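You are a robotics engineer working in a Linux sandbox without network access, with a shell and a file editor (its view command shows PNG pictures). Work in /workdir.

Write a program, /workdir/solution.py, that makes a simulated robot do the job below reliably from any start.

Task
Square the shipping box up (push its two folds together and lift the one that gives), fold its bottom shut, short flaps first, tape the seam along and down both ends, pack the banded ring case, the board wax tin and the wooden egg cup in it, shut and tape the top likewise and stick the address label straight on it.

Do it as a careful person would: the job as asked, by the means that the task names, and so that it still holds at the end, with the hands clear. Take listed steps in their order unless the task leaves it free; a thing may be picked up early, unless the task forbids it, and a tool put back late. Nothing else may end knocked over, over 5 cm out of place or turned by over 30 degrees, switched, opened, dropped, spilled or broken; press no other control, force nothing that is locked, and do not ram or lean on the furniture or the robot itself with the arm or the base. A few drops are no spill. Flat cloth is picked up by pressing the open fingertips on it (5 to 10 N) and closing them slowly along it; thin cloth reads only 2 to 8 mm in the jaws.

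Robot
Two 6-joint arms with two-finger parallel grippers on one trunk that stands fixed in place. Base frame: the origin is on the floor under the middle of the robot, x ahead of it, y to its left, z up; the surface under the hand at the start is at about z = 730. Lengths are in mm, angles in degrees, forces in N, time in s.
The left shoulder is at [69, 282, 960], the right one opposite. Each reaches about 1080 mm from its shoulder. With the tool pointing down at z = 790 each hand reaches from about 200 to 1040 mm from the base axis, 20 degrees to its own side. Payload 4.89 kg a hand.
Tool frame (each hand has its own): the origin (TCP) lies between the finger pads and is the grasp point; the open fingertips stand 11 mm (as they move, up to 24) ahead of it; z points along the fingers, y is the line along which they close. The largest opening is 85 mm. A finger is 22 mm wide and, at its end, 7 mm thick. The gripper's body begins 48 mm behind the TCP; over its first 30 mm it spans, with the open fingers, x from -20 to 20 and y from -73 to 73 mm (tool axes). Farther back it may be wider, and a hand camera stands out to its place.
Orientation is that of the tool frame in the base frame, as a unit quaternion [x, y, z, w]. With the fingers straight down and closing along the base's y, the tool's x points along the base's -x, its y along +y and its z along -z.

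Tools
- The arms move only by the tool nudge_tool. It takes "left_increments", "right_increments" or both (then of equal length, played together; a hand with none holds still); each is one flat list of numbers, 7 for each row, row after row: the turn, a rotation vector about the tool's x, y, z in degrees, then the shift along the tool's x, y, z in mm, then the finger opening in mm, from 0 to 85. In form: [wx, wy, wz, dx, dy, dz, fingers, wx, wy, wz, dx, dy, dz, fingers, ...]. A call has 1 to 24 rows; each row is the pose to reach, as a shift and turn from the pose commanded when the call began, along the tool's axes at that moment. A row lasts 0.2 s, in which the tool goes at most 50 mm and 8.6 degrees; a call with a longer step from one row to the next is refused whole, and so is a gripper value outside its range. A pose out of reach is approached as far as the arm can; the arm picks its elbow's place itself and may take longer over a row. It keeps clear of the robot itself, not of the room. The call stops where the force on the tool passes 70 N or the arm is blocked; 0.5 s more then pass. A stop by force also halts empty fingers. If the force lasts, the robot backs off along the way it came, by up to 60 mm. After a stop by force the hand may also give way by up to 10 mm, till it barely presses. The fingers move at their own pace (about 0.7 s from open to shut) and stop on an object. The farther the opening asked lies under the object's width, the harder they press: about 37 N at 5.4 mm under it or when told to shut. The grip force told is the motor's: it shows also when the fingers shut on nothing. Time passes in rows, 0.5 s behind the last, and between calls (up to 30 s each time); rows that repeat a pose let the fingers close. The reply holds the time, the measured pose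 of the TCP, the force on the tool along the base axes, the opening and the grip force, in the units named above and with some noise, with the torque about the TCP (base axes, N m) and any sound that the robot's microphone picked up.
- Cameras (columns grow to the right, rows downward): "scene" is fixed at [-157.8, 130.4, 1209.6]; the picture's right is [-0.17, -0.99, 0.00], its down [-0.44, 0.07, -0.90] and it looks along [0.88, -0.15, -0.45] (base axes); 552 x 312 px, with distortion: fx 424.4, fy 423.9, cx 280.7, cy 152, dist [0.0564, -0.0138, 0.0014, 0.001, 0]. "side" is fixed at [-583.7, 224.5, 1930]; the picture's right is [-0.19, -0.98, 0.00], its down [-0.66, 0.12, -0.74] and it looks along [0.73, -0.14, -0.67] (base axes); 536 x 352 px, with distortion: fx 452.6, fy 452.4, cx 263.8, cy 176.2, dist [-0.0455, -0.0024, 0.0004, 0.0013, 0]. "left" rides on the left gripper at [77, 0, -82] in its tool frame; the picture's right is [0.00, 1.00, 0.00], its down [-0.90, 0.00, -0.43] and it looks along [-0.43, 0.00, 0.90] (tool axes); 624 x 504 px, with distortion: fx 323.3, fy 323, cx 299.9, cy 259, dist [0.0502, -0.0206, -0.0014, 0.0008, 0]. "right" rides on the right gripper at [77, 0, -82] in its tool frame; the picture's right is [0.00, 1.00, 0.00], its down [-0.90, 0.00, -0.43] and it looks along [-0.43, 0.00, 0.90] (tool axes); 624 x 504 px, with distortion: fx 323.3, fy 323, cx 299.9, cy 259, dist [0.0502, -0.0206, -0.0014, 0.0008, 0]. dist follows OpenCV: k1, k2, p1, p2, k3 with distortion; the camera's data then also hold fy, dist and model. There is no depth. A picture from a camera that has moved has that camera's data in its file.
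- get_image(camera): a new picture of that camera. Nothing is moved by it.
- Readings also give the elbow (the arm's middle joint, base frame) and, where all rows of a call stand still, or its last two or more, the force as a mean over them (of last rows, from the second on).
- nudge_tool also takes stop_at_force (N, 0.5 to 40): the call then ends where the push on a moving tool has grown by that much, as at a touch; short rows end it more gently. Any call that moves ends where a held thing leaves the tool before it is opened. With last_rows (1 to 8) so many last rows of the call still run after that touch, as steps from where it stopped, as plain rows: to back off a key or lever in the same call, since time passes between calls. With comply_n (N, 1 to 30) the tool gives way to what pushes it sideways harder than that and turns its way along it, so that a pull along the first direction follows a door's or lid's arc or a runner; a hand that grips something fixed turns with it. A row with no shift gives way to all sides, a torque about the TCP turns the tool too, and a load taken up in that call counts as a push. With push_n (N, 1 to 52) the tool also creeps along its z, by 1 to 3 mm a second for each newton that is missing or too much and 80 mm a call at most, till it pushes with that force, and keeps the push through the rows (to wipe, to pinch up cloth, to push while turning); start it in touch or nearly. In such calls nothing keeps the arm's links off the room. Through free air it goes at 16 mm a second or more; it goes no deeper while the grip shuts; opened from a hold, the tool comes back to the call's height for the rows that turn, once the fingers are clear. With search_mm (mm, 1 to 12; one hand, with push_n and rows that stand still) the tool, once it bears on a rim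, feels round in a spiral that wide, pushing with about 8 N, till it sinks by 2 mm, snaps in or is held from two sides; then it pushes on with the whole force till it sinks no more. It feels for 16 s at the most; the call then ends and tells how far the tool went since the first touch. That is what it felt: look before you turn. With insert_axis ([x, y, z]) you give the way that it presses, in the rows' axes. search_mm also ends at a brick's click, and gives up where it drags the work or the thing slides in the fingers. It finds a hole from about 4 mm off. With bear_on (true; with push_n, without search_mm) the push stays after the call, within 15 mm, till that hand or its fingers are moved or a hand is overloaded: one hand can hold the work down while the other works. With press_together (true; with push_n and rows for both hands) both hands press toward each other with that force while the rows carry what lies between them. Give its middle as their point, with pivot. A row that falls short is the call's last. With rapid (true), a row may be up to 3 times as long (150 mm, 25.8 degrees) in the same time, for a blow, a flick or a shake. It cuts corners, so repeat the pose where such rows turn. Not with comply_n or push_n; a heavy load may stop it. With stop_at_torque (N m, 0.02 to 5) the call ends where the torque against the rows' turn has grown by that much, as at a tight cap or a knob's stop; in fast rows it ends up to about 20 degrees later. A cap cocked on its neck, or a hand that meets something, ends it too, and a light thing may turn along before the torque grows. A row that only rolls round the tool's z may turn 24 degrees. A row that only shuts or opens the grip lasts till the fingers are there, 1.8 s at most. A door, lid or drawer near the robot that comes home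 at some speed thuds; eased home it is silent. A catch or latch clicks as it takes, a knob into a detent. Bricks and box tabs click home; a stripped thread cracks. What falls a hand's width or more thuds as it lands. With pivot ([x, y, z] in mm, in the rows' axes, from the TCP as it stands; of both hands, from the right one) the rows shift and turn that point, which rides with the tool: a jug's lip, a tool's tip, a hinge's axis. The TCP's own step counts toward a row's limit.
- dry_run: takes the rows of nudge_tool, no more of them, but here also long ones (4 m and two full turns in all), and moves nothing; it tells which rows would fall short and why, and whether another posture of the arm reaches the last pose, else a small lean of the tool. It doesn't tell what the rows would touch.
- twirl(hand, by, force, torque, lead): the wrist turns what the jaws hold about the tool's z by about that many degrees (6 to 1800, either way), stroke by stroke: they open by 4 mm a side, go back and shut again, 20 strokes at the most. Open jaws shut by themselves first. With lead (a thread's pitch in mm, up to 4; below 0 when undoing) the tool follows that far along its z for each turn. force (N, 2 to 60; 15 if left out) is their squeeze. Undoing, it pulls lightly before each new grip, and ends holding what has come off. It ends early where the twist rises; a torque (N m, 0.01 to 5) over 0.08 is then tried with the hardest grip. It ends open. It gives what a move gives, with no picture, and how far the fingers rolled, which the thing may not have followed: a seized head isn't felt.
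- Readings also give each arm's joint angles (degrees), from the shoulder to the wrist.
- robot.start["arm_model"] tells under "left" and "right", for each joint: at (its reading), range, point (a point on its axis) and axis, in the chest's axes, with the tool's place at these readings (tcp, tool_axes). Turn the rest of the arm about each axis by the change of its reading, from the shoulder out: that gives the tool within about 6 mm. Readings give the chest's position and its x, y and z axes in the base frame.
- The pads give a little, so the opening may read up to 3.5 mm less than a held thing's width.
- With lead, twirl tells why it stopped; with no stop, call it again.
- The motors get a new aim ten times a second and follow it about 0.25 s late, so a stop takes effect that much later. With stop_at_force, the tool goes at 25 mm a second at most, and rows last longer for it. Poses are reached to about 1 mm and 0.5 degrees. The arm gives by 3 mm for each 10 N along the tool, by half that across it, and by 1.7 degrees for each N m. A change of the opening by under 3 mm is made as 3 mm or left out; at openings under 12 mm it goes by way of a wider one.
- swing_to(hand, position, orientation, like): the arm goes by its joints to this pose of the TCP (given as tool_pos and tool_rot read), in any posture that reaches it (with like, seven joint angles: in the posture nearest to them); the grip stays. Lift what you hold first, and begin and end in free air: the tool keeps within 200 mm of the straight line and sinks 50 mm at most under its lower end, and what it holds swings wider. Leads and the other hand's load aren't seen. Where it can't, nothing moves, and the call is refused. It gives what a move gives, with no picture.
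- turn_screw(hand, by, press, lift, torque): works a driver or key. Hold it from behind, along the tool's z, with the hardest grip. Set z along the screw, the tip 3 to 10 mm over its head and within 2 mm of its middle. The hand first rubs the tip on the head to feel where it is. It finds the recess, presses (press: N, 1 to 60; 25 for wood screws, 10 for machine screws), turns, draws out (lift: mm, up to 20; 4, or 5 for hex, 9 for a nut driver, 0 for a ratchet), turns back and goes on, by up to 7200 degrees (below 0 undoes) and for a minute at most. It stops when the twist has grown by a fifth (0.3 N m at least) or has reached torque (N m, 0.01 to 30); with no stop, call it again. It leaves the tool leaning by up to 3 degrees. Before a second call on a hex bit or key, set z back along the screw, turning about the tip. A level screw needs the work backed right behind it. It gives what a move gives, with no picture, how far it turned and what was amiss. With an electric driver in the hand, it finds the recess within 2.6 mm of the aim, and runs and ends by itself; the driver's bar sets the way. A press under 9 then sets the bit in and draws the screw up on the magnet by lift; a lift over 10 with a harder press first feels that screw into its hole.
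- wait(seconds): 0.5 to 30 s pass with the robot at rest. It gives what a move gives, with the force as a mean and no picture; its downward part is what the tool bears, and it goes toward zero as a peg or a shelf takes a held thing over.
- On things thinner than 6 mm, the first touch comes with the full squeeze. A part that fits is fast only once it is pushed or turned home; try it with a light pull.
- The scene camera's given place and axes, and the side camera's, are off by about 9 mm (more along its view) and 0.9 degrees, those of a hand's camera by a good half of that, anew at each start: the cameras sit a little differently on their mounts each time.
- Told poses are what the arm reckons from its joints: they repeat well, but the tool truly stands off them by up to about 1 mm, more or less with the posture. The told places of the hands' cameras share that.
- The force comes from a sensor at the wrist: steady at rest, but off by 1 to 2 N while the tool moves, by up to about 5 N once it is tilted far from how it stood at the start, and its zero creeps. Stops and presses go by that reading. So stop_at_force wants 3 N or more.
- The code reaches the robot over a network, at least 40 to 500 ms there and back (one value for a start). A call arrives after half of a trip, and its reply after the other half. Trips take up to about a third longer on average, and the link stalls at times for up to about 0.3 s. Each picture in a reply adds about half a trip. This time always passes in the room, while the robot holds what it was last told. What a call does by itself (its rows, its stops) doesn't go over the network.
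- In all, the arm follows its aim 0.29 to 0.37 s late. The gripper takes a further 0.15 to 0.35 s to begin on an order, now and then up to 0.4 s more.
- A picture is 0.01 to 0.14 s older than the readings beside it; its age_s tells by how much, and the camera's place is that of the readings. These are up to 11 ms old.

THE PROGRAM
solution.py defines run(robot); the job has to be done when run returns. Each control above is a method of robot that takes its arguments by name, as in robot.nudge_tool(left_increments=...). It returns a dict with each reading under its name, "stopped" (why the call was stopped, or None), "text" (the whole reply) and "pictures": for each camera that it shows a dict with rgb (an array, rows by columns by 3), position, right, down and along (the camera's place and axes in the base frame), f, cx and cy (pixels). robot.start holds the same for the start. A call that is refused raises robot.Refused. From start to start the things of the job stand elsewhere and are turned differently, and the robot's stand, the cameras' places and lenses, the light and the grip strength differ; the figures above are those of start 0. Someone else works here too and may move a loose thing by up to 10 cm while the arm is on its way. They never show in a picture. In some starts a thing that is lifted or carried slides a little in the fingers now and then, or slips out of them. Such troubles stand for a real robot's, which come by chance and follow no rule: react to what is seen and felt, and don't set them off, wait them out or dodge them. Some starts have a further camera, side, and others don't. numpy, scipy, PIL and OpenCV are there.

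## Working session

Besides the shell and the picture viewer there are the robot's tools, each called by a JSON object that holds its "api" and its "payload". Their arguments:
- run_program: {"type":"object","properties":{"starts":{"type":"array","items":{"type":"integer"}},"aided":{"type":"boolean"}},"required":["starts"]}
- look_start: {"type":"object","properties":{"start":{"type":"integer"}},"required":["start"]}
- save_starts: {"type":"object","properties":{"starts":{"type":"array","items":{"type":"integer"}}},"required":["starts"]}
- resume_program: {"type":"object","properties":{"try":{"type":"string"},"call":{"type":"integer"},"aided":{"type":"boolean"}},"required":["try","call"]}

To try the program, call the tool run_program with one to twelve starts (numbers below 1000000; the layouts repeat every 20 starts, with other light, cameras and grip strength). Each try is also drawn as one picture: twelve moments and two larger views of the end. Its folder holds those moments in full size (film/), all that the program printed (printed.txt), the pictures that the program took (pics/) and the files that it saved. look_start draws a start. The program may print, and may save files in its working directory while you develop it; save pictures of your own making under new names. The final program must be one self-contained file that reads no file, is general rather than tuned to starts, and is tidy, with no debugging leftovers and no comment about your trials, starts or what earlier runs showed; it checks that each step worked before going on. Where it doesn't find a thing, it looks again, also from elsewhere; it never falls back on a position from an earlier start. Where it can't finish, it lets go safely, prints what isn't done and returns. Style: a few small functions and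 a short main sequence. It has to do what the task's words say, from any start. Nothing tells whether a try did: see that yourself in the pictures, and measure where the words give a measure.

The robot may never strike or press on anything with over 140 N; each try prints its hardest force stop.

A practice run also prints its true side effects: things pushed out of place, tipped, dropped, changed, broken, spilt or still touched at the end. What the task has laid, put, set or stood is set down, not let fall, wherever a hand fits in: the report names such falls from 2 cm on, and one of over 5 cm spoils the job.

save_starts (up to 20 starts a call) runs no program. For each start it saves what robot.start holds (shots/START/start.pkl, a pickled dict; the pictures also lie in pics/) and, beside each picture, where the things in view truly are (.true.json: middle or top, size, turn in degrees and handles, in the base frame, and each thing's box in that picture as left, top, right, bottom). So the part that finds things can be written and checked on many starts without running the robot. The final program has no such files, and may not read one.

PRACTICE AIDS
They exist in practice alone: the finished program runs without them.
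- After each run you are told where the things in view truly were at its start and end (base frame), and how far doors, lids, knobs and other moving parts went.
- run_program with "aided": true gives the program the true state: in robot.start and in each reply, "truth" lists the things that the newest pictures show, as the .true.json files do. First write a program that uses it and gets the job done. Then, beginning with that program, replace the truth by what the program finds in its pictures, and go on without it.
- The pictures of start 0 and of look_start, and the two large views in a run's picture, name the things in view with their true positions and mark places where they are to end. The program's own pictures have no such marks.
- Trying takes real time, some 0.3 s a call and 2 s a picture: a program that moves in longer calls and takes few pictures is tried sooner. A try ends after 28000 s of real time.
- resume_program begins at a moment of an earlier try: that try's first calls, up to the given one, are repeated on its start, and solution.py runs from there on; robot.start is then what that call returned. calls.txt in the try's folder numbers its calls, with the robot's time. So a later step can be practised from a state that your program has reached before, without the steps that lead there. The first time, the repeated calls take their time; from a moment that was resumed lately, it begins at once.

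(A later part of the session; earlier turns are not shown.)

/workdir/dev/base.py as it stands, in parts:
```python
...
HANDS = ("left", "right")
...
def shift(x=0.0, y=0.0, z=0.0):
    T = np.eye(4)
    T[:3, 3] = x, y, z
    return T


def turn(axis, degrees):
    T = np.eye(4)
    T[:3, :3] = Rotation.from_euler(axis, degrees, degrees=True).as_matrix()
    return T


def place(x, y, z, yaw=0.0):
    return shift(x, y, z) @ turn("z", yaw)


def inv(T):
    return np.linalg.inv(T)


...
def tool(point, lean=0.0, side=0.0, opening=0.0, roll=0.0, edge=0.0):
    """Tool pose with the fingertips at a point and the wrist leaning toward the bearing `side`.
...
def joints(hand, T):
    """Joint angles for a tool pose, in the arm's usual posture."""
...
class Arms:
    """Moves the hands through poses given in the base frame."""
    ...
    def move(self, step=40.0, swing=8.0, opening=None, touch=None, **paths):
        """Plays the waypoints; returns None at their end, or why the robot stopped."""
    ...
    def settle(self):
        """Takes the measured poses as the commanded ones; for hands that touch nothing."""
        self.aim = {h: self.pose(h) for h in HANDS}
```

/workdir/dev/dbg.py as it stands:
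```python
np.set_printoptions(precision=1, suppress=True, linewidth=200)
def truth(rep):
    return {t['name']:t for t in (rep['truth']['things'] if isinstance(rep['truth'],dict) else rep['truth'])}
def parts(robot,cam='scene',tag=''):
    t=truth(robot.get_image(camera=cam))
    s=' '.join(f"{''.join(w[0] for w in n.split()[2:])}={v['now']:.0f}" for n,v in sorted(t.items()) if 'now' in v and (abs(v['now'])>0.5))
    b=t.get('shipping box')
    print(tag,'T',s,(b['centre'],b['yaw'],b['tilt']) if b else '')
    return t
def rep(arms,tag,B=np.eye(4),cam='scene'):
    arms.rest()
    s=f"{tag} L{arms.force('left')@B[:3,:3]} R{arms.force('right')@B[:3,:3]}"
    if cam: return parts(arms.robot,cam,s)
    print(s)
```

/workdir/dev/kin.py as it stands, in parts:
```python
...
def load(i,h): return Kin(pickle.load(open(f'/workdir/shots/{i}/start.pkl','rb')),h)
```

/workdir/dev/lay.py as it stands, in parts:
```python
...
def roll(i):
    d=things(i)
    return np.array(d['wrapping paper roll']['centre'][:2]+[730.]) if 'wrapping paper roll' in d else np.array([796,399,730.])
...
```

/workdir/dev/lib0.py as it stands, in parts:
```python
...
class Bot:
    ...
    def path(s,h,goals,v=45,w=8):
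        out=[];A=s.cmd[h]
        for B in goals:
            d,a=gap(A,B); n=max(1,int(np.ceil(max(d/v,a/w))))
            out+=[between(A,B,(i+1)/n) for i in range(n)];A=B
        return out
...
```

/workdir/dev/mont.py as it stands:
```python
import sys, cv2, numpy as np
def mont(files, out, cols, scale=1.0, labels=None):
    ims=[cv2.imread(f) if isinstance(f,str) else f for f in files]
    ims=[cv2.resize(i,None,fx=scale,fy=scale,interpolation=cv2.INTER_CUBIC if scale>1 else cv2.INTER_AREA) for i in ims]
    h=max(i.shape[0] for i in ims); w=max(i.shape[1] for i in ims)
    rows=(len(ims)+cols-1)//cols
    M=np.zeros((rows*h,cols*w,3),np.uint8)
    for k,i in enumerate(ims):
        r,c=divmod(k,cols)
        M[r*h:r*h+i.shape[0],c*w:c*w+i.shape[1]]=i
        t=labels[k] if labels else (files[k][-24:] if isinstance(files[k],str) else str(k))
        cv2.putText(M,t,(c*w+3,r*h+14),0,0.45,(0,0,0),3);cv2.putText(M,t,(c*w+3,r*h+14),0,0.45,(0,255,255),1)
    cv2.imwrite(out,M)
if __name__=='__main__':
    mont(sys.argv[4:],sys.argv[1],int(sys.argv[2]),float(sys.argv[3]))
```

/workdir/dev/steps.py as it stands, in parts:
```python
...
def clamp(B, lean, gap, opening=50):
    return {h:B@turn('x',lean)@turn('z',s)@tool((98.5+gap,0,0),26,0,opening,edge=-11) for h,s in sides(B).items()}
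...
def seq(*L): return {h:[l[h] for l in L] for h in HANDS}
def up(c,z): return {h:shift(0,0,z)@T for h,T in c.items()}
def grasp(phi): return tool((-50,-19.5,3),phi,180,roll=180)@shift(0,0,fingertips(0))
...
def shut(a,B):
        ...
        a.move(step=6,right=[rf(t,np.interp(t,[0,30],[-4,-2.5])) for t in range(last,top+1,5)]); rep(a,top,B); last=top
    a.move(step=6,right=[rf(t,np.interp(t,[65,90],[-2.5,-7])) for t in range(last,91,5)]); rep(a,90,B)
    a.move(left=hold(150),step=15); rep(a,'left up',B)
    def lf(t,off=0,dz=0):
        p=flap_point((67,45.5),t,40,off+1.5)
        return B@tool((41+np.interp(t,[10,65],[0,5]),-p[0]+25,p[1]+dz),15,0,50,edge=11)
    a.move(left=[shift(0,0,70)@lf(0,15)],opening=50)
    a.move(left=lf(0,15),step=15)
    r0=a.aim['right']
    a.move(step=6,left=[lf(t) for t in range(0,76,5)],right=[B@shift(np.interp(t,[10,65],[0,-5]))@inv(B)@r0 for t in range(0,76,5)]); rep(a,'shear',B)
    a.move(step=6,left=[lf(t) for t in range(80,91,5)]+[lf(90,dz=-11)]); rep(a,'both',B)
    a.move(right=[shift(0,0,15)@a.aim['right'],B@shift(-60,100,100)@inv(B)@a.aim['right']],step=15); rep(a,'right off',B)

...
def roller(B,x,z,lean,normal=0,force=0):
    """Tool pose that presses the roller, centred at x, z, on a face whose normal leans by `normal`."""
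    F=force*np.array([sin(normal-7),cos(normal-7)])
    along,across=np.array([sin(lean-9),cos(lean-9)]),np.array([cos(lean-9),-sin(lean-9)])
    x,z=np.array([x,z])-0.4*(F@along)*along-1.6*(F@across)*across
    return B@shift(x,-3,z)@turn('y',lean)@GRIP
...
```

```bash
cd /workdir; cat dev/lib0.py | head -120; echo -----; cat dev/e3.py; echo -----; cat dev/e4.py; echo ----; cat dev/e6.py; echo ----; cat dev/e21.py; echo ---; cat dev/cam.py; cat dev/lay.py
```

```text
import numpy as np, cv2, json, pickle
from scipy.spatial.transform import Rotation as Rot
np.set_printoptions(precision=1, suppress=True, linewidth=200)
def unit(v):
    v=np.asarray(v,float); return v/np.linalg.norm(v)
def pose(p,R):
    T=np.eye(4); T[:3,:3]=R; T[:3,3]=p; return T
def frame(z,x=None,y=None):
    z=unit(z)
    if x is not None:
        y=unit(np.cross(z,x)); x=np.cross(y,z)
    else:
        x=unit(np.cross(y,z)); y=np.cross(z,x)
    return np.column_stack([x,y,z])
def rz(a): return Rot.from_euler('z',a,degrees=True).as_matrix()
def between(A,B,s):
    r=Rot.from_matrix(A[:3,:3].T@B[:3,:3]).as_rotvec()
    return pose(A[:3,3]+s*(B[:3,3]-A[:3,3]),A[:3,:3]@Rot.from_rotvec(r*s).as_matrix())
def gap(A,B):
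    return np.linalg.norm(A[:3,3]-B[:3,3]), np.degrees(Rot.from_matrix(A[:3,:3].T@B[:3,:3]).magnitude())
class Bot:
    def __init__(s,robot):
        s.r=robot; s.last=robot.start
        s.cmd={h:s.meas(h) for h in('left','right')}
        s.grip={h:min(85,s.last[h+'_gripper_width']) for h in('left','right')}
    def meas(s,h):
        return pose(s.last[h+'_tool_pos'],Rot.from_quat(s.last[h+'_tool_rot']).as_matrix())
    def path(s,h,goals,v=45,w=8):
        out=[];A=s.cmd[h]
        for B in goals:
            d,a=gap(A,B); n=max(1,int(np.ceil(max(d/v,a/w))))
            out+=[between(A,B,(i+1)/n) for i in range(n)];A=B
        return out
    def rows(s,h,P,g):
        inv=np.linalg.inv(s.cmd[h]);o=[]
        for T in P:
            D=inv@T
            o+=list(Rot.from_matrix(D[:3,:3]).as_rotvec(degrees=True))+list(D[:3,3])+[g]
        return [float(x) for x in o]
    def play(s,paths,**kw):
        n=max(len(p) for p in paths.values())
        paths={h:p+[p[-1]]*(n-len(p)) for h,p in paths.items()}
        for i in range(0,n,24):
            a={h+'_increments':s.rows(h,p[i:i+24],s.grip[h]) for h,p in paths.items()}
            s.last=s.r.nudge_tool(**a,**kw)
            for h,p in paths.items():
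                s.cmd[h]=p[i:i+24][-1]
                if s.last['stopped'] or gap(s.cmd[h],s.meas(h))[0]>25:
                    print('stopped',h,str(s.last['stopped'])[:70],np.array(gap(s.cmd[h],s.meas(h)))); s.cmd[h]=s.meas(h)
            if 'sound' in s.last['text']: print('SOUND',[l for l in s.last['text'].splitlines() if 'sound' in l])
            if s.last['stopped']: break
        return s.last
    def go(s,h,*goals,v=45,w=8,grip=None,**kw):
        if grip is not None: s.grip[h]=grip
        return s.play({h:s.path(h,goals,v,w)},**kw)
CAM=pose([77,0,-82],np.array([[0,1,0],[-.9027,0,-.4302],[-.4302,0,.9027]]).T)
def viewpose(eye,target,down):
    z=unit(np.array(target,float)-eye); x=unit(np.cross(down,z)); y=np.cross(z,x)
    return pose(eye,np.column_stack([x,y,z]))@np.linalg.inv(CAM)
def truth(rep):
    return {t['name']:t for t in (rep['truth']['things'] if isinstance(rep['truth'],dict) else rep['truth'])}
def tipz(g): return np.sqrt(57.5**2-(g/2-5.5)**2)-33
def tip(p,R,g=0): return pose(np.asarray(p,float)-R[:,2]*tipz(g),R)
def parts(robot,cam='scene'):
    t=truth(robot.get_image(camera=cam))
    s=' '.join(f"{''.join(w[0] for w in n.split()[2:])}={v['now']:.0f}" for n,v in sorted(t.items()) if 'now' in v)
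    b=t.get('shipping box')
    print('   TRUTH',s,(b['centre'],b['yaw'],b['tilt']) if b else '')
    return t
def F(b,h): return np.array(b.last.get(h+'_mean force',b.last[h+'_wrist_force']))
def parts(robot,cam='scene'):
    t=truth(robot.get_image(camera=cam))
    s=' '.join(f"{''.join(w[0] for w in n.split()[2:])}={v['now']:.1f}" for n,v in sorted(t.items()) if 'now' in v and (abs(v['now'])>0.5))
    b=t.get('shipping box')
    print('   T',s,(b['centre'],b['yaw'],b['tilt']) if b else '')
    return t

def ry(a): return Rot.from_euler('y',a,degrees=True).as_matrix()
def rx(a): return Rot.from_euler('x',a,degrees=True).as_matrix()
LIM=np.array([[-170,170],[-95,112],[2,164],[-66,273],[-170,170],[-175,175]],float)
MIR=np.diag([1.,-1,1,1])
def ik(h,T):
    if h=='left': T=MIR@T@MIR
    W=T[:3,3]-242*T[:3,2]-[60,-420,960]
    q1=np.degrees(np.arctan2(W[1],W[0])-np.arcsin(134/np.hypot(*W[:2])))
    A=rz(-q1); W=A@W; R=A@T[:3,:3]; z=R[:,2]
    q5=np.degrees(np.arccos(np.clip(z[1],-1,1)))
    a=unit(np.cross([0,1,0],z)); C=W+100*a
    c=(C[0]**2+C[2]**2-425**2-392**2)/(2*425*392)
    q3=np.arccos(np.clip(c,-1,1)); q2=np.arctan2(C[0],C[2])-np.arctan2(392*np.sin(q3),425+392*np.cos(q3))
    q4=np.degrees(q2+q3+np.arctan2(-a[2],-a[0])); q4=(q4+66)%360-66
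    q6=np.degrees(np.arctan2(R[:,0]@np.cross(z,a),R[:,0]@a))
    return np.array([q1,np.degrees(q2),np.degrees(q3),q4,q5,q6])
def fk(h,q):
    A=rz(q[0]); s=np.array([60,-420,960.]); e=s+A@ry(q[1])@[0,0,425]; w=e+A@ry(q[1]+q[2])@[0,0,392]
    B=A@ry(q[1]+q[2]-q[3]); w2=w+A@[0,134,0]; w3=w2+B@[100,0,0]
    R=B@rx(90-q[4])@rz(-q[5])@np.diag([-1.,1,-1]); T=pose(w3+242*R[:,2],R)
    pts=np.array([s,e,w,w2,w3])
    return (MIR@T@MIR,pts*[1,-1,1]) if h=='left' else (T,pts)
def jpath(h,A,B,v=45,w=8):
    qa,qb=ik(h,A),ik(h,B); n=2
    while True:
        P=[A]+[pose(A[:3,3]+(B[:3,3]-A[:3,3])*i/n,fk(h,qa+(qb-qa)*i/n)[0][:3,:3]) for i in range(1,n)]+[B]
        if all(g[0]<=v and g[1]<=w for g in (gap(a,c) for a,c in zip(P,P[1:]))): return P[1:]
        n+=1
def _path(s,h,goals,v=45,w=8):
    out=[];A=s.cmd[h]
    for B in goals:
        d,a=gap(A,B); n=max(1,int(np.ceil(max(d/v,a/w))))
        out+=jpath(h,A,B,v,w) if a>40 else [between(A,B,(i+1)/n) for i in range(n)];A=B
    return out
Bot.path=_path
-----
def run(robot):
    b=Bot(robot)
    t=truth(robot.start)['shipping box']
    Rb=rz(t['yaw']); o=np.array(t['centre'][:2]+[730.])
    P=lambda x,y,z: o+Rb@[x,y,z]
    V=lambda x,y,z: Rb@np.array([x,y,z],float)
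    RL=frame(V(0,0,-1),x=V(-1,0,0)); RR=frame(V(0,0,-1),x=V(1,0,0))
    b.grip={'left':40,'right':40}
    b.play({'left':b.path('left',[tip(P(-109,0,150),RL,40),tip(P(-109,0,2),RL,40)],30),'right':b.path('right',[tip(P(245,0,150),RR,40),tip(P(245,0,2.5),RR,40)],30)})
    def rep(a):
        b.last=robot.wait(seconds=0.5)
        print(a,F(b,'left')@Rb,F(b,'right')@Rb,(b.meas('left')[:3,3]-o)@Rb,(b.meas('right')[:3,3]-o)@Rb,end=''); return parts(robot)
    x0=232
    b.play({'left':b.path('left',[tip(P(-99,0,2),RL,40)],4),'right':b.path('right',[tip(P(x0-12,0,2.5),RR,40)],4)}); rep(0)
    for a,over in [(4,20),(7,14),(12,8),(20,4),(30,2)]:
        A=np.radians(a)
        b.play({'left':b.path('left',[tip(P(-109+over/2,0,2),RL,40)],4),'right':b.path('right',[tip(P(x0-130+130*np.cos(A)-over/2,0,130*np.sin(A)-3-a*0.2),RR,40)],4)}); rep(a)
    s,c=np.sin(np.radians(22)),np.cos(np.radians(22))
    RL2=frame(V(s,0,-c),x=V(-1,0,0))
    b.go('left',tip(P(-108,0,6),RL2,40))
    for a in [45,60,75,90,100,110]:
        A=np.radians(a)
        b.go('right',tip(P(x0-130+130*np.cos(A),0,130*np.sin(A)-15),RR,40),v=8); rep(a)
    b.go('right',tip(P(130,0,120),RR,40),v=8); rep('off')
    b.go('right',tip(P(250,0,100),RR,40),v=8); rep('off')
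    robot.wait(seconds=5); parts(robot)
    robot.wait(seconds=20); parts(robot)
-----
def run(robot):
    b=Bot(robot)
    Rb=rz(-60); o=np.array([640,18,730.])
    P=lambda x,y,z: o+Rb@[x,y,z]
    V=lambda x,y,z: Rb@np.array([x,y,z],float)
    def rep(a):
        b.last=robot.wait(seconds=0.5)
        print(a,F(b,'left')@Rb,F(b,'right')@Rb,end=''); return parts(robot)
    RR=frame(V(0,0,-1),x=V(1,0,0))
    RL=frame(V(0,.866,-.5),x=V(0,0,1))
    b.go('left',pose(b.cmd['left'][:3,3]+V(-10,0,220),b.cmd['left'][:3,:3]))
    b.go('left',tip(P(-40,-170,200),RL),tip(P(-40,-150,40),RL),tip(P(-40,-98,25),RL),grip=0,v=30)
    b.go('left',tip(P(-40,-98,0),RL),v=2,stop_at_force=5); rep('pin'); print(b.last['left_joint angles'])
    b.go('left',pose(b.cmd['left'][:3,3]+[0,0,-1],RL)); rep('pin')
    def at(a):
        A=np.radians(a); return tip(P(95+130*np.cos(A)+15,0,130*np.sin(A)-10),RR,40)
    def at2(a):
        A=np.radians(a); return tip(P(95+120*np.cos(A)+11+3*np.sin(A),0,120*np.sin(A)+3-3*np.cos(A)),RR,40)
    for top in (100,115,130,145):
        b.go('right',*[(at(a) if a<100 else at2(a)) for a in range(55,top+1,5)],v=15); rep(top)
        b.go('right',*[(at(a) if a<100 else at2(a)) for a in range(top,49,-5)],v=15); rep('off')
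----
def clamp(B, lean, gap, opening=50):
    """Hands on the two end walls of the box at B (z up), `gap` off them."""
    out={}
    for h in HANDS:
        s=1 if (B[1,0]>0)==(h=='left') else -1
        out[h]=B@turn('x',lean)@tool((s*(95+gap),0,0),14,0 if s>0 else 180,opening,edge=-11)
    return out
def run(robot):
    a=Arms(robot)
    B0=place(640,20,730,-59)
    a.move(left=[shift(0,0,8)@a.aim['left'],B0@shift(0,-90,20)@inv(B0)@a.aim['left'],B0@shift(-60,-90,200)@inv(B0)@a.aim['left']],right=B0@shift(40,0,100)@inv(B0)@a.aim['right'])
    a.settle()
    B=B0@shift(13,0,65)
    c=clamp(B,60,40)
    a.move(opening=50,**{h:[shift(0,0,120)@c[h],c[h]] for h in HANDS}); rep(a,'near',B)
    print(a.reply['left_joint angles'],a.reply['right_joint angles'])
    for g in (8,0,-2,-3):
        a.move(step=6,**clamp(B,60,g)); rep(a,g,B)
    hold={h:inv(B)@a.aim[h] for h in HANDS}
    W=place(650,-80,730,-90)
    way=[shift(0,0,80)@B]+[W@shift(0,0,150)@turn('x',-t) for t in (0,30,60,90)]+[W@shift(0,0,120)@turn('x',-90)]
    for k,P in enumerate(way):
        a.move(step=20,swing=6,**{h:P@hold[h] for h in HANDS}); rep(a,k,W)
    print(a.reply['left_joint angles'],a.reply['right_joint angles'])
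    E=W@shift(0,0,111.5)@turn('x',-90)
    a.move(step=4,**{h:E@hold[h] for h in HANDS}); rep(a,'down',W)
    a.move(step=5,**clamp(W@shift(0,0,111.5),-30,25)); rep(a,'open',W)
    a.move(**{h:shift(0,0,200)@a.aim[h] for h in HANDS}); rep(a,'up',W)
----
def run(robot):
    a=Arms(robot)
    B=place(641,-82,841.5,135)
    a.opening['right']=0
    F0=a.force('right')
    def R(tag,cam=None):
        a.rest(); F=(a.force('right')-F0)@B[:3,:3]; print(f"{tag} F{F} L{a.force('left')@B[:3,:3]}", [l for l in a.reply['text'].splitlines() if 'sound' in l or 'heard' in l])
        if cam: robot.get_image(camera=cam)
    hold=lambda z,x=0: B@tool((x,-56,z),40,-90,85,edge=11)
    look=B@tool((150,-110,70),35,-60,85)
    a.move(left=[hold(80),hold(60)],step=15); a.move(left=[hold(35),hold(35,3)],step=4)
    a.move(right=[roller(B,106,-14,63,90,5),roller(B,106,-30,63,90,5)],step=3); R('on')
    for x,l in ((107,50),(107,42),(109,36),(111,30)):
        a.move(right=roller(B,x,-30,l,90,3),step=3,swing=3); R(l)
    a.move(right=roller(B,135,-30,50),step=4,swing=4)
    a.move(left=[hold(60),hold(80),look],step=10); R('look','left')
    for x in (165,185,195,205,215):
        a.move(right=roller(B,x,-14,50),step=6,swing=4); R(x,'left')
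---
import numpy as np, cv2, json
def loadpic(f):
    c=json.load(open(f[:-4]+'.json')); c={k:(np.array(v) if isinstance(v,list) else v) for k,v in c.items()}
    c['rgb']=cv2.imread(f)[:,:,::-1].copy(); return c
def project(c,P):
    P=np.asarray(P,float); d=P-c['position']; z=d@c['along']; x=d@c['right']/z; y=d@c['down']/z
    k1,k2,p1,p2,k3=c['dist']; r=x*x+y*y; s=1+r*(k1+r*(k2+r*k3))
    return np.stack([c['cx']+c['f']*(x*s+2*p1*x*y+p2*(r+2*x*x)),c['cy']+c['fy']*(y*s+p1*(r+2*y*y)+2*p2*x*y)],-1)
def ortho(c,o,ex,ey,xr,yr,s=2):
    xs=np.arange(xr[0],xr[1],1/s); ys=np.arange(yr[1],yr[0],-1/s)
    P=np.array(o,float)+xs[None,:,None]*np.array(ex)+ys[:,None,None]*np.array(ey)
    uv=project(c,P).astype(np.float32)
    return cv2.remap(c['rgb'][:,:,::-1],uv[...,0],uv[...,1],cv2.INTER_CUBIC)
def grid(im,xr,yr,s,step=20):
    im=im.copy()
    for x in range(int(np.ceil(xr[0]/step))*step,xr[1],step):
        for y in range(int(np.ceil(yr[0]/step))*step,yr[1],step):
            cv2.drawMarker(im,(int((x-xr[0])*s),int((yr[1]-y)*s)),(255,255,0),0,5,1)
        cv2.putText(im,str(x),(int((x-xr[0])*s)-10,12),0,0.4,(0,255,255),1)
    for y in range(int(np.ceil(yr[0]/step))*step,yr[1],step): cv2.putText(im,str(y),(0,int((yr[1]-y)*s)+4),0,0.4,(0,255,255),1)
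    return im
import sys; sys.path.insert(0,'/workdir/dev')
from cam import *
import glob
np.set_printoptions(precision=0,suppress=True)
E1=np.array([.7071,-.7071,0]);E2=np.array([.7071,.7071,0])
def things(i):
    d={}
    for f in glob.glob(f'/workdir/shots/{i}/pics/*.true.json'):
        for t in json.load(open(f))['things']: d[t['name']]=t
    return d
def roll(i):
    d=things(i)
    return np.array(d['wrapping paper roll']['centre'][:2]+[730.]) if 'wrapping paper roll' in d else np.array([796,399,730.])
if __name__=='__main__':
    out=[]
    for i in range(20):
        d=things(i); o=roll(i)
        s=f'{i} roll {o[:2]} '
        for n in ('shipping box','banded ring case','board wax tin','wooden egg cup','label feeder','red tape gun','packing leaflet'):
            if n in d:
                p=np.array(d[n]['centre'])-o
                if n=='shipping box': a=np.radians(d[n]['yaw']); p=p+65*np.array([np.cos(a),np.sin(a),0])
                s+=f" {n.split()[-1]} {p@E1:.0f},{p@E2:.0f},{d[n]['yaw']+45:.0f}"
        print(s)
    for i in (1,2,4,12,13,18):
        c=loadpic(f'/workdir/shots/{i}/pics/000_{"scene" if i!=18 else "right"}.png')
        out.append(grid(ortho(c,roll(i),E1,E2,(-150,850),(-600,150),0.62),(-150,850),(-600,150),0.62,100))
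    cv2.imwrite('/workdir/tmp/a.png',np.vstack([np.hstack(out[:3]),np.hstack(out[3:])]))
```

```bash
cd /workdir; ls shots/7 shots/7/pics; python3 -c "
import json
d=json.load(open('shots/7/pics/000_scene.true.json'))
print(json.dumps(d)[:5000])
"; tail -5 runs/034_start7/calls.txt; python3 dev/lay.py
```

```text
shots/7:
pics
start.pkl

shots/7/pics:
000_left.json
000_left.png
000_left.true.json
000_right.json
000_right.png
000_right.true.json
000_scene.json
000_scene.png
000_scene.true.json
000_side.json
000_side.png
000_side.true.json
{"time_s": 0.0, "things": [{"name": "shipping box", "centre": [640.0, 17.0, 732.0], "size": [190.0, 91.0, 4.0], "yaw": -60.0, "tilt": 0, "foot_top_z": [730.0, 733.0]}, {"name": "banded ring case", "centre": [872.0, -371.0, 748.0], "size": [76.0, 50.0, 37.0], "yaw": -71.0, "tilt": 0, "foot_top_z": [730.0, 767.0], "box": [348, 241, 404, 293]}, {"name": "shipping box inside", "top": [606.0, -3.0, 798.0], "size": [178.0, 118.0], "yaw": -60.0}, {"name": "board wax tin", "centre": [480.0, 115.0, 744.0], "size": [56.0, 56.0, 28.0], "yaw": 84.0, "tilt": 0, "foot_top_z": [730.0, 758.0], "box": [182, 158, 204, 174]}, {"name": "wooden egg cup", "centre": [539.0, 216.0, 750.0], "size": [46.0, 45.0, 40.0], "yaw": 129.0, "tilt": 0, "foot_top_z": [730.0, 770.0], "box": [213, 145, 230, 163]}, {"name": "address label", "centre": [680.0, 264.0, 805.0], "size": [62.0, 160.0, 0.0], "yaw": -22.0, "tilt": 0, "foot_top_z": [804.0, 806.0], "box": [250, 127, 292, 140]}, {"name": "label feeder", "centre": [681.0, 267.0, 767.0], "size": [120.0, 118.0, 75.0], "yaw": -22.0, "tilt": 0, "foot_top_z": [730.0, 805.0], "box": [247, 127, 299, 163]}, {"name": "shipping box back bottom flap", "centre": [637.0, -135.0, 740.0], "handles": [[631.0, -174.0, 740.0]], "moves":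 "turns", "axis": [0.5, -0.86, 0.0], "pivot": [666.0, -118.0, 740.0], "now": 0.0, "shut_open": [90.0, 0.0], "box": [209, 188, 273, 226]}, {"name": "shipping box right bottom flap", "centre": [656.0, -159.0, 734.0], "handles": [[624.0, -154.0, 733.0]], "moves": "turns", "axis": [-0.5, 0.86, -0.03], "pivot": [684.0, -142.0, 734.0], "now": -0.0, "shut_open": [90.0, 0.0], "box": [221, 205, 275, 228]}, {"name": "shipping box left wall", "centre": [625.0, 43.0, 738.0], "moves": "turns", "axis": [-0.86, -0.5, 0.0], "pivot": [658.0, -13.0, 738.0], "now": 2.0, "shut_open": [90.0, 0.0], "box": [219, 169, 271, 187]}, {"name": "shipping box left bottom flap", "centre": [560.0, 5.0, 738.0], "handles": [[549.0, -25.0, 739.0]], "moves": "turns", "axis": [0.5, -0.86, 0.03], "pivot": [589.0, 22.0, 738.0], "now": 0.0, "shut_open": [90.0, 0.0], "box": [194, 174, 237, 192]}, {"name": "shipping box left top flap", "centre": [690.0, 81.0, 738.0], "handles": [[711.0, 93.0, 738.0]], "moves": "turns", "axis": [-0.5, 0.86, -0.03], "pivot": [661.0, 64.0, 738.0], "now": 0.0, "shut_open": [90.0, 0.0], "box": [250, 166, 295, 182]}, {"name": "shipping box back wall", "centre": [705.0, -95.0, 740.0], "moves": "turns", "axis": [-0.86, -0.5, 0.0], "pivot": [753.0, -178.0, 738.0], "now": 178.0, "shut_open": [90.0, 0.0], "box": [237, 182, 316, 220]}, {"name": "shipping box right wall", "centre": [721.0, -122.0, 734.0], "moves": "turns", "axis": [-0.86, -0.5, 0.0], "pivot": [688.0, -65.0, 733.0], "now": 2.0, "shut_open": [90.0, 0.0], "box": [275, 212, 314, 222]}, {"name": "shipping box front bottom flap", "centre": [572.0, -23.0, 732.0], "handles": [[535.0, -9.0, 732.0]], "moves": "turns", "axis": [-0.5, 0.86, 0.0], "pivot": [601.0, -6.0, 732.0], "now": 0.0, "shut_open": [90.0, 0.0], "box": [193, 179, 221,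 206]}, {"name": "shipping box front top flap", "centre": [708.0, 57.0, 732.0], "handles": [[730.0, 69.0, 732.0]], "moves": "turns", "axis": [0.5, -0.86, 0.0], "pivot": [680.0, 40.0, 732.0], "now": 0.0, "shut_open": [90.0, 0.0]}]}
270 423.9 s wait
271 424.0 s get_image
272 425.1 s nudge_tool
273 426.2 s wait
274 426.2 s get_image
0 roll [725. 399.]  box 231,-385,22 case 520,-490,-87 tin 142,-210,68 cup -47,-469,-40 feeder 21,-144,5
1 roll [760. 435.]  box 356,-431,-17 case 581,-494,14 tin 64,-387,-109 cup -44,-470,-1 feeder 1,-244,12
2 roll [760. 293.]  box 309,-407,-36 case 513,-332,81 tin 104,-272,-85 cup 48,-457,-32 feeder 26,-151,-6
3 roll [796. 470.]  box 310,-385,0 case 537,-436,84 tin 98,-348,-45 cup -47,-467,31 feeder 35,-199,0 leaflet 320,-57,0
4 roll [760. 293.]  box 221,-423,-23 case 544,-505,211 tin 150,-187,-135 cup -45,-463,-84 feeder 9,-224,-13
5 roll [796. 329.]  box 290,-399,26 case 552,-462,49 tin 3,-484,104 cup -18,-372,214 feeder 10,-228,-4
6 roll [760. 435.]  box 310,-385,0 case 524,-501,142 tin 59,-319,1 cup 60,-418,90 feeder 35,-199,0 leaflet 320,-56,0
7 roll [796. 399.]  box 223,-397,-15 case 598,-491,-26 tin -23,-424,129 cup -52,-311,174 feeder 12,-175,23
8 roll [760. 435.]  box 235,-387,196 case 615,-498,158 tin -40,-474,-25 cup -56,-377,201 feeder 35,-199,0 leaflet 320,-56,0
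9 roll [725. 399.]  box 294,-294,27 case 431,-441,40 tin 73,-442,-61 cup 45,-344,222 feeder -11,-185,-1
10 roll [866. 399.]  box 353,-397,-21 case 538,-494,207 tin 122,-348,2 cup 19,-460,195 feeder 9,-230,0
11 roll [725. 329.]  box 328,-404,-1 case 539,-410,72 tin 75,-451,170 cup -7,-427,125 feeder 44,-296,-6 gun 586,-276,100
12 roll [725. 399.]  box 253,-398,-37 case 490,-416,110 tin 0,-362,123 cup 265,-180,72 feeder 13,-221,-10 gun 574,-291,96 leaflet 291,-19,5
13 roll [690. 364.]  box 344,-417,-14 case 380,-245,80 tin 35,-458,-78 cup 54,-312,-103 feeder 27,-156,2 leaflet 318,-27,3
14 roll [796. 399.]  box 309,-385,0 case 525,-495,-1 tin 103,-364,153 cup -40,-317,140 feeder 35,-199,0
15 roll [689. 293.]  box 236,-402,27 case 477,-411,123 tin 9,-467,62 cup 223,-199,-35 feeder 25,-194,-1 gun 571,-341,112
16 roll [831. 364.]  box 350,-362,35 case 590,-486,161 tin 73,-310,204 cup -7,-403,-85 feeder 4,-183,7
17 roll [725. 399.]  box 354,-389,-12 case 565,-446,76 tin 5,-398,-96 cup 148,-237,163 feeder 26,-168,-3 leaflet 322,-45,0
18 roll [725. 399.]  box 303,-323,86 case 465,-338,82 tin 44,-494,82 cup 85,-407,-128 feeder 59,-252,3 gun 567,-339,103
19 roll [760. 435.]  box 243,-403,-4 case 526,-488,202 tin -8,-431,70 cup 195,-238,-104 feeder 16,-189,3
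```

View /workdir/start0/pics/000_scene.png

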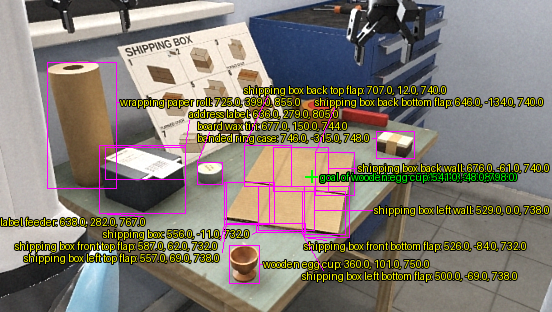

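```bash
cd /workdir; cat > tmp/scan2.py <<'E'
import sys; sys.path.insert(0,'dev')
exec(open('dev/base.py').read()); exec(open('dev/dbg.py').read()); exec(open('dev/steps.py').read())
import lay
np.set_printoptions(precision=0,suppress=True,linewidth=200)
rolls=sorted({tuple(lay.roll(i)[:2]) for i in range(20)})
print(rolls)
for yaw in (0,-20,-45):
  for lean,z in ((60,67),(45,67),(45,130),(0,130),(-30,130),(-45,130),(-30,49),(-45,49)):
    Q={h:[] for h in HANDS}
    for r in rolls:
        B=place(*r,730,-45)@place(230,-450,z,yaw)
        for h,T in clamp(B,lean,25).items(): Q[h].append(joints(h,T))
    print(yaw,lean,z,*[f'{h[0]} {np.min(Q[h],0)} {np.max(Q[h],0)}' for h in HANDS])
E
python3 tmp/scan2.py; cat runs/034_start7/printed.txt; ls runs/034_start7/pics | tail
```

```text
[(np.float64(689.0), np.float64(293.0)), (np.float64(690.0), np.float64(364.0)), (np.float64(725.0), np.float64(329.0)), (np.float64(725.0), np.float64(399.0)), (np.float64(760.0), np.float64(293.0)), (np.float64(760.0), np.float64(435.0)), (np.float64(796.0), np.float64(329.0)), (np.float64(796.0), np.float64(399.0)), (np.float64(796.0), np.float64(470.0)), (np.float64(831.0), np.float64(364.0)), (np.float64(866.0), np.float64(399.0))]
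0 60 67 l [ 40.  48. 100. 179. 138. -42.] [ 62.  55. 120. 220. 151. -12.] r [ -25.   36.   90.  139.   27. -179.] [ -4.  54. 123. 174.  29. 175.]
0 45 67 l [ 36.  40. 104. 177. 124. -33.] [ 58.  47. 125. 207. 136.  -8.] r [ -21.   32.   86.  134.   39. -172.] [  -1.   50.  119.  154.   41. -142.]
0 45 130 l [ 36.  31. 104. 169. 124. -33.] [ 58.  39. 126. 198. 136.  -8.] r [ -21.   24.   85.  126.   39. -172.] [  -1.   44.  118.  147.   41. -142.]
0 0 130 l [ 16.  17. 109. 161.  78. -27.] [ 41.  28. 127. 169.  88.  -4.] r [  -7.   29.   45.   83.   70. -145.] [   7.   56.   92.  102.   74. -131.]
0 -30 130 l [  5.  19. 104. 143.  51. -32.] [ 28.  31. 127. 165.  56.  -4.] r [   0.   43.    0.   40.   83. -128.] [  12.   79.   69.   73.   90. -118.]
0 -45 130 l [  1.  22. 102. 129.  39. -39.] [ 22.  34. 127. 163.  41.  -5.] r [   3.   52.    0.   30.   88. -119.] [  14.   81.   56.   58.   96. -112.]
0 -30 49 l [  5.  31. 106. 153.  51. -32.] [ 28.  40. 129. 177.  56.  -4.] r [   0.   48.    0.   46.   83. -128.] [  12.   84.   72.   82.   90. -118.]
0 -45 49 l [  1.  34. 102. 140.  39. -39.] [ 22.  43. 127. 174.  41.  -5.] r [   3.   57.    0.   35.   88. -119.] [  14.   86.   59.   66.   96. -112.]
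-20 60 67 l [ 26.  52. 108. 219. 109. -66.] [ 53.  55. 127. 241. 132. -49.] r [ -30.   40.  106.  188.   27. -154.] [  -4.   53.  139.  214.   40. -112.]
-20 45 67 l [ 22.  42. 112. 204.  99. -59.] [ 49.  46. 130. 222. 119. -39.] r [ -26.   30.  104.  168.   40. -150.] [  -2.   46.  135.  187.   47. -116.]
-20 45 130 l [ 22.  31. 113. 197.  99. -59.] [ 49.  38. 131. 212. 119. -39.] r [ -26.   18.  104.  158.   40. -150.] [  -2.   38.  135.  179.   47. -116.]
-20 0 130 l [  8.  18. 103. 150.  69. -54.] [ 31.  30. 124. 162.  76. -31.] r [ -13.   21.   69.  101.   66. -131.] [   4.   44.  106.  113.   70. -113.]
-20 -30 130 l [  2.  22.  88. 115.  51. -60.] [ 22.  37. 115. 137.  53. -36.] r [  -7.   36.   22.   53.   74. -117.] [   7.   68.   82.   80.   82. -106.]
-20 -45 130 l [  0.  26.  79.  95.  41. -66.] [ 18.  43. 109. 121.  48. -42.] r [  -5.   45.    0.   30.   76. -110.] [   8.   81.   70.   64.   86. -102.]
-20 -30 49 l [  2.  31.  90. 124.  51. -60.] [ 22.  44. 117. 147.  53. -36.] r [  -7.   42.   30.   63.   74. -117.] [   7.   70.   86.   89.   82. -106.]
-20 -45 49 l [  0.  35.  81. 103.  41. -66.] [ 18.  49. 111. 131.  48. -42.] r [  -5.   50.    0.   36.   76. -110.] [   8.   86.   73.   72.   86. -102.]
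-45 60 67 l [  7.  53. 110. 227.  70. -86.] [ 35.  55. 128. 245.  95. -73.] r [ -33.   52.  120.  231.   38. -116.] [  4.  58. 152. 260.  67. -88.]
-45 45 67 l [  6.  43. 110. 206.  69. -85.] [ 33.  48. 130. 223.  89. -67.] r [ -29.   37.  120.  207.   46. -118.] [  4.  43. 152. 228.  67. -87.]
-45 45 130 l [  6.  32. 111. 199.  69. -85.] [ 33.  39. 131. 213.  89. -67.] r [ -29.   18.  121.  198.   46. -118.] [  4.  34. 153. 212.  67. -87.]
-45 0 130 l [  5.  22.  86. 128.  64. -85.] [ 24.  37. 112. 144.  66. -63.] r [ -18.   10.   94.  123.   64. -110.] [  3.  32. 124. 132.  65. -87.]
-45 -30 130 l [  4.  32.  56.  82.  55. -86.] [ 20.  52.  92. 103.  62. -69.] r [ -15.   24.   64.   80.   63. -103.] [  2.  46. 102.  93.  72. -88.]
-45 -45 130 l [  4.  40.  35.  57.  52. -87.] [ 19.  63.  81.  82.  61. -73.] r [ -14.   33.   46.   58.   63. -100.] [  2.  57.  91.  77.  74. -88.]
-45 -30 49 l [  4.  39.  60.  90.  55. -86.] [ 20.  56.  95. 112.  62. -69.] r [ -15.   32.   68.   88.   63. -103.] [  2.  52. 105. 104.  72. -88.]
-45 -45 49 l [  4.  46.  40.  65.  52. -87.] [ 19.  67.  83.  91.  61. -73.] r [ -14.   40.   50.   66.   63. -100.] [  2.  62.  94.  86.  74. -88.]
on F[4.  0.3 0.8] L[-4.5  1.5 26.9] []
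50 F[ 1.9  0.3 -0.2] L[-3.9  1.4 26.9] []
42 F[11.3 -1.1  3.8] L[-4.   1.9 24.9] []
36 F[15.2 -0.6  8.3] L[-4.8  2.2 23.9] []
30 F[20.   0.6 13.7] L[-6.1  1.3 21.6] []
STOPPED stopped in row 4 (left hand): the held thing left the tool; the commanded pose is now the measured one
look F[0.  0.3 0.2] L[0.2 0.5 0.5] []
165 F[-0.   0.1  0. ] L[0.2 0.5 0.5] []
185 F[-0.2  0.2 -0. ] L[0.2 0.5 0.6] []
195 F[-0.   0.3  0. ] L[0.2 0.5 0.6] []
205 F[ 0.1 -0.1  0.6] L[0.2 0.5 0.6] []
215 F[-0.1  0.1 -0. ] L[0.2 0.5 0.6] []
311_left.json
311_left.png
314_left.json
314_left.png
317_left.json
317_left.png
320_left.json
320_left.png
323_left.json
323_left.png
```

```bash
cd /workdir; ls runs/03[1-4]_start7/pics/*right.png runs/02[0-9]_start7/pics/*right.png 2>/dev/null | head -40; ls runs/033_start7/film | head -20
```

```text
runs/020_start7/pics/250_right.png
runs/021_start7/pics/207_right.png
runs/022_start7/pics/235_right.png
runs/024_start7/pics/298_right.png
runs/029_start7/pics/264_right.png
00_235s.png
01_248s.png
02_262s.png
03_285s.png
04_285s.png
05_296s.png
06_307s.png
07_318s.png
08_330s.png
09_357s.png
10_376s.png
11_376s.png
```

```bash
cd /workdir; python3 dev/mont.py tmp/a.png 2 1.2 runs/020_start7/pics/250_right.png runs/029_start7/pics/264_right.png
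```

```text
(no output)
```

View /workdir/tmp/a.png

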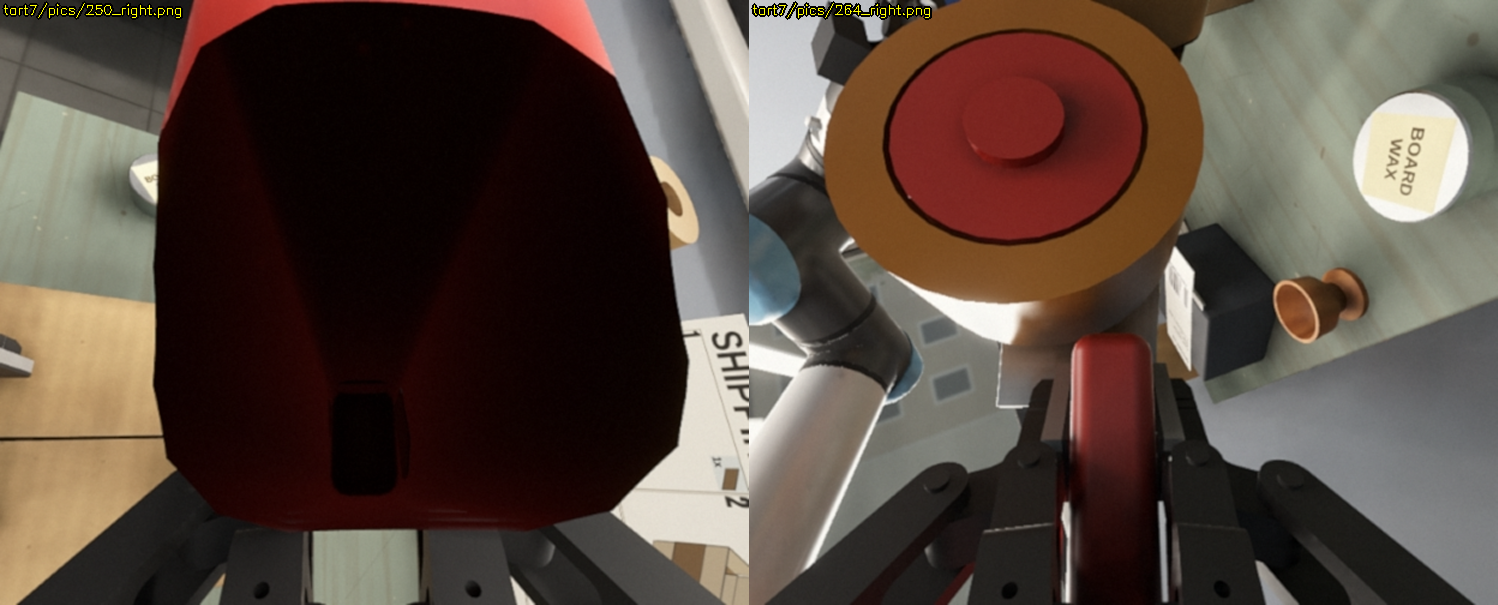

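```bash
cd /workdir; python3 - <<'E'
import re
s=open('dev/steps.py').read()
s=s.replace("B@tool((41+np.interp(t,[10,65],[0,5]),","B@tool((45,")
s=s.replace("""    r0=a.aim['right']
    a.move(step=6,left=[lf(t) for t in range(0,76,5)],right=[B@shift(np.interp(t,[10,65],[0,-5]))@inv(B)@r0 for t in range(0,76,5)]); rep(a,'shear',B)
    a.move(step=6,left=[lf(t) for t in range(80,91,5)]+[lf(90,dz=-11)]); rep(a,'both',B)
""","""    a.move(step=6,left=[lf(t) for t in range(0,91,5)]+[lf(90,dz=-11)]); rep(a,'both',B)
""")
open('dev/steps.py','w').write(s)
E
cat > dev/e22.py <<'E'
def carry(a,B,way,lean=0,tag=''):
    a.move(opening=50,**seq(up(clamp(B,lean,30),150),clamp(B,lean,30)))
    a.move(step=6,**clamp(B,lean,-2)); rep(a,tag+' clamp',B)
    hold={h:inv(B)@a.aim[h] for h in HANDS}
    a.move(step=15,swing=6,**{h:[P@hold[h] for P in way[:-1]] for h in HANDS}); rep(a,tag+' air',B)
    a.move(step=4,**{h:way[-1]@hold[h] for h in HANDS}); rep(a,tag+' set',B)
    off={h:way[-1]@inv(B)@T for h,T in clamp(B,lean,30).items()}
    a.move(step=6,**off)
    a.move(**up(off,150)); a.settle(); rep(a,tag+' free',B)
def run(robot):
    a=Arms(robot)
    B=place(641,-82,841.5,135)
    a.opening['right']=0
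    G=place(1013,-204,757,55.5)
    a.move(left=[shift(0,60,120)@a.aim['left'],tool((600,250,1050),0,90,85)],right=shift(0,0,170)@a.aim['right'],step=25)
    a.move(right=[roller(B,0,200,20),shift(-100,-60,230)@G@grasp(44),shift(0,0,120)@G@grasp(44)],step=25,swing=6)
    robot.get_image(camera='right')
    a.move(right=shift(0,0,25)@G@grasp(44),step=20); rep(a,'above',cam=None)
    a.move(right=G@grasp(44),step=4); rep(a,'down',cam=None)
    a.move(right=G@grasp(44),opening=50)
    a.move(right=[shift(0,0,120)@G@grasp(44),shift(-100,-60,230)@G@grasp(44)],step=25); a.settle()
    t=truth(robot.get_image(camera='right')); print(t.get('red tape gun'))
    S=place(641,-82,730,-45); W=place(641,-82,730,-85)
    carry(a,S@shift(z=111.5),[S@shift(z=135),W@shift(z=135)]+[W@shift(z=135)@turn('x',-t) for t in (30,60,90)]+[W@shift(z=80)@turn('x',-90),W@shift(z=68.5)@turn('x',-90)],50,'flip2')
    carry(a,W@shift(z=68.5),[W@shift(z=110)]+[W@shift(z=110)@turn('x',-t) for t in (30,60,90)]+[W@shift(z=60)@turn('x',-90),W@shift(z=49)@turn('x',-90)],55,'flip3')
    carry(a,W@shift(z=49),[W@shift(z=60),S@shift(z=60),S@shift(z=49)],0,'turn')
    a.move(left=tool((560,-20,1050),0,45,85)@shift(-80),right=tool((800,-330,1000),0,180,85),opening=85)
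    for c in ('left','right','scene'):
        t=truth(robot.get_image(camera=c))
        print(c,{k:(v.get('centre',v.get('top')),v.get('yaw'),v.get('tilt'),v.get('now')) for k,v in t.items()})
E
cat dev/base.py dev/dbg.py dev/steps.py dev/e22.py > solution.py
```

```text
(no output)
```

{"api": "resume_program", "payload": {"try": "034_start7", "call": 273, "aided": true}}

```text
start 7: the program ran to its end; ended at 521 s after 60 calls; force stops 0; side effects: none; picture: runs/035_start7/film.png
truly, at the start (base frame, mm): shipping box middle [640.0, 17.0, 732.0], turned -60.0 degrees; banded ring case middle [872.0, -371.0, 748.0], turned -71.0 degrees; shipping box inside top [606.0, -3.0, 798.0], turned -60.0 degrees; board wax tin middle [480.0, 115.0, 744.0], turned 84.0 degrees; wooden egg cup middle [539.0, 216.0, 750.0], turned 129.0 degrees; address label middle [680.0, 264.0, 805.0], turned -22.0 degrees; label feeder middle [681.0, 267.0, 767.0], turned -22.0 degrees; shipping box back bottom flap middle [637.0, -135.0, 740.0], turned to 0.0 degrees (shut 90.0, open 0.0); shipping box right bottom flap middle [656.0, -159.0, 734.0], turned to -0.0 degrees (shut 90.0, open 0.0); shipping box left wall middle [625.0, 43.0, 738.0], turned to 2.0 degrees (shut 90.0, open 0.0); shipping box left bottom flap middle [560.0, 5.0, 738.0], turned to 0.0 degrees (shut 90.0, open 0.0); shipping box left top flap middle [690.0, 81.0, 738.0], turned to 0.0 degrees (shut 90.0, open 0.0); shipping box back wall middle [705.0, -95.0, 740.0], turned to 178.0 degrees (shut 90.0, open 0.0); shipping box right wall middle [721.0, -122.0, 734.0], turned to 2.0 degrees (shut 90.0, open 0.0); shipping box front bottom flap middle [572.0, -23.0, 732.0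], turned to 0.0 degrees (shut 90.0, open 0.0); shipping box front top flap middle [708.0, 57.0, 732.0], turned to 0.0 degrees (shut 90.0, open 0.0)
truly, at the end (base frame, mm): shipping box middle [687.0, -32.0, 777.0], turned -46.0 degrees; banded ring case middle [872.0, -371.0, 748.0], turned -71.0 degrees; shipping box inside top [639.0, -79.0, 738.0], turned -46.0 degrees; board wax tin middle [480.0, 115.0, 744.0], turned 84.0 degrees; wooden egg cup middle [539.0, 216.0, 750.0], turned 129.0 degrees; address label middle [680.0, 264.0, 805.0], turned -22.0 degrees; shipping box left top flap middle [574.0, -13.0, 852.0], turned to 1.3 degrees (shut 90.0, open 0.0); shipping box back top flap middle [596.0, -130.0, 856.0], turned to 1.3 degrees (shut 90.0, open 0.0); shipping box right top flap middle [709.0, -150.0, 852.0], turned to -0.0 degrees (shut 90.0, open 0.0); shipping box front top flap middle [687.0, -32.0, 856.0], turned to -0.7 degrees (shut 90.0, open 0.0); shipping box left wall middle [573.0, -12.0, 777.0], turned to 87.4 degrees (shut 90.0, open 0.0); shipping box back wall middle [595.0, -130.0, 777.0], turned to 92.6 degrees (shut 90.0, open 0.0); shipping box right wall middle [709.0, -150.0, 777.0], turned to 87.4 degrees (shut 90.0, open 0.0); shipping box left bottom flap middle [597.0, -35.0, 736.0], turned to 89.9 degrees (shut 90.0, open 0.0); shipping box back bottom flap middle [619.0, -107.0, 732.0], turned to 90.2 degrees (shut 90.0, open 0.0); shipping box right bottom flap middle [685.0, -128.0, 736.0], turned to 89.9 degrees (shut 90.0, open 0.0)
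truly, parts that move: shipping box back bottom flap turns from 90 (shut) to 0 (open) degrees: 0 at the start, 0 to 90.3 on the way, 90.2 at the end; shipping box right bottom flap turns from 90 (shut) to 0 (open) degrees: -0 at the start, -0 to 90 on the way, 89.9 at the end; shipping box left wall turns from 90 (shut) to 0 (open) degrees: 2 at the start, 2 to 87.4 on the way, 87.4 at the end; shipping box left bottom flap turns from 90 (shut) to 0 (open) degrees: 0 at the start, 0 to 90 on the way, 89.9 at the end; shipping box left top flap turns from 90 (shut) to 0 (open) degrees: 0 at the start, 0 to 1.3 on the way, 1.3 at the end; shipping box back wall turns from 90 (shut) to 0 (open) degrees: 178 at the start, 92.6 to 178 on the way, 92.6 at the end; shipping box right wall turns from 90 (shut) to 0 (open) degrees: 2 at the start, 2 to 87.4 on the way, 87.4 at the end; shipping box front bottom flap turns from 90 (shut) to 0 (open) degrees: 0 at the start, 0 to 90.3 on the way, 90.2 at the end
g box right wall': ([709.0, -150.0, 777.0], None, None, 87.4), 'shipping box left bottom flap': ([597.0, -35.0, 736.0], None, None, 89.9), 'shipping box back bottom flap': ([619.0, -107.0, 732.0], None, None, 90.2), 'shipping box right bottom flap': ([685.0, -128.0, 736.0], None, None, 89.9)}
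right {'shipping box': ([687.0, -32.0, 777.0], -46.0, 90, None), 'banded ring case': ([872.0, -371.0, 748.0], -71.0, 0, None), 'shipping box inside': ([639.0, -79.0, 738.0], -46.0, None, None), 'board wax tin': ([480.0, 115.0, 744.0], 84.0, 0, None), 'wooden egg cup': ([539.0, 216.0, 750.0], 129.0, 0, None), 'address label': ([680.0, 264.0, 805.0], -22.0, 0, None), 'shipping box left top flap': ([574.0, -13.0, 852.0], None, None, 1.3), 'shipping box back top flap': ([596.0, -130.0, 856.0], None, None, 1.3), 'shipping box right top flap': ([709.0, -150.0, 852.0], None, None, -0.0), 'shipping box front top flap': ([687.0, -32.0, 856.0], None, None, -0.7), 'shipping box left wall': ([573.0, -12.0, 777.0], None, None, 87.4), 'shipping box back wall': ([595.0, -130.0, 777.0], None, None, 92.6), 'shipping box right wall': ([709.0, -150.0, 777.0], None, None, 87.4), 'shipping box left bottom flap': ([597.0, -35.0, 736.0], None, None, 89.9), 'shipping box back bottom flap': ([619.0, -107.0, 732.0], None, None, 90.2), 'shipping box right bottom flap': ([685.0, -128.0, 736.0], None, None, 89.9)}
scene {'shipping box': ([687.0, -32.0, 777.0], -46.0, 90, None), 'banded ring case': ([872.0, -371.0, 748.0], -71.0, 0, None), 'shipping box inside': ([639.0, -79.0, 738.0], -46.0, None, None), 'board wax tin': ([480.0, 115.0, 744.0], 84.0, 0, None), 'wooden egg cup': ([539.0, 216.0, 750.0], 129.0, 0, None), 'address label': ([680.0, 264.0, 805.0], -22.0, 0, None), 'shipping box left top flap': ([574.0, -13.0, 852.0], None, None, 1.3), 'shipping box back top flap': ([596.0, -130.0, 856.0], None, None, 1.3), 'shipping box right top flap': ([709.0, -150.0, 852.0], None, None, -0.0), 'shipping box front top flap': ([687.0, -32.0, 856.0], None, None, -0.7), 'shipping box left wall': ([573.0, -12.0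, 777.0], None, None, 87.4), 'shipping box back wall': ([595.0, -130.0, 777.0], None, None, 92.6), 'shipping box right wall': ([709.0, -150.0, 777.0], None, None, 87.4), 'shipping box left bottom flap': ([597.0, -35.0, 736.0], None, None, 89.9), 'shipping box back bottom flap': ([619.0, -107.0, 732.0], None, None, 90.2), 'shipping box right bottom flap': ([685.0, -128.0, 736.0], None, None, 89.9)}
```

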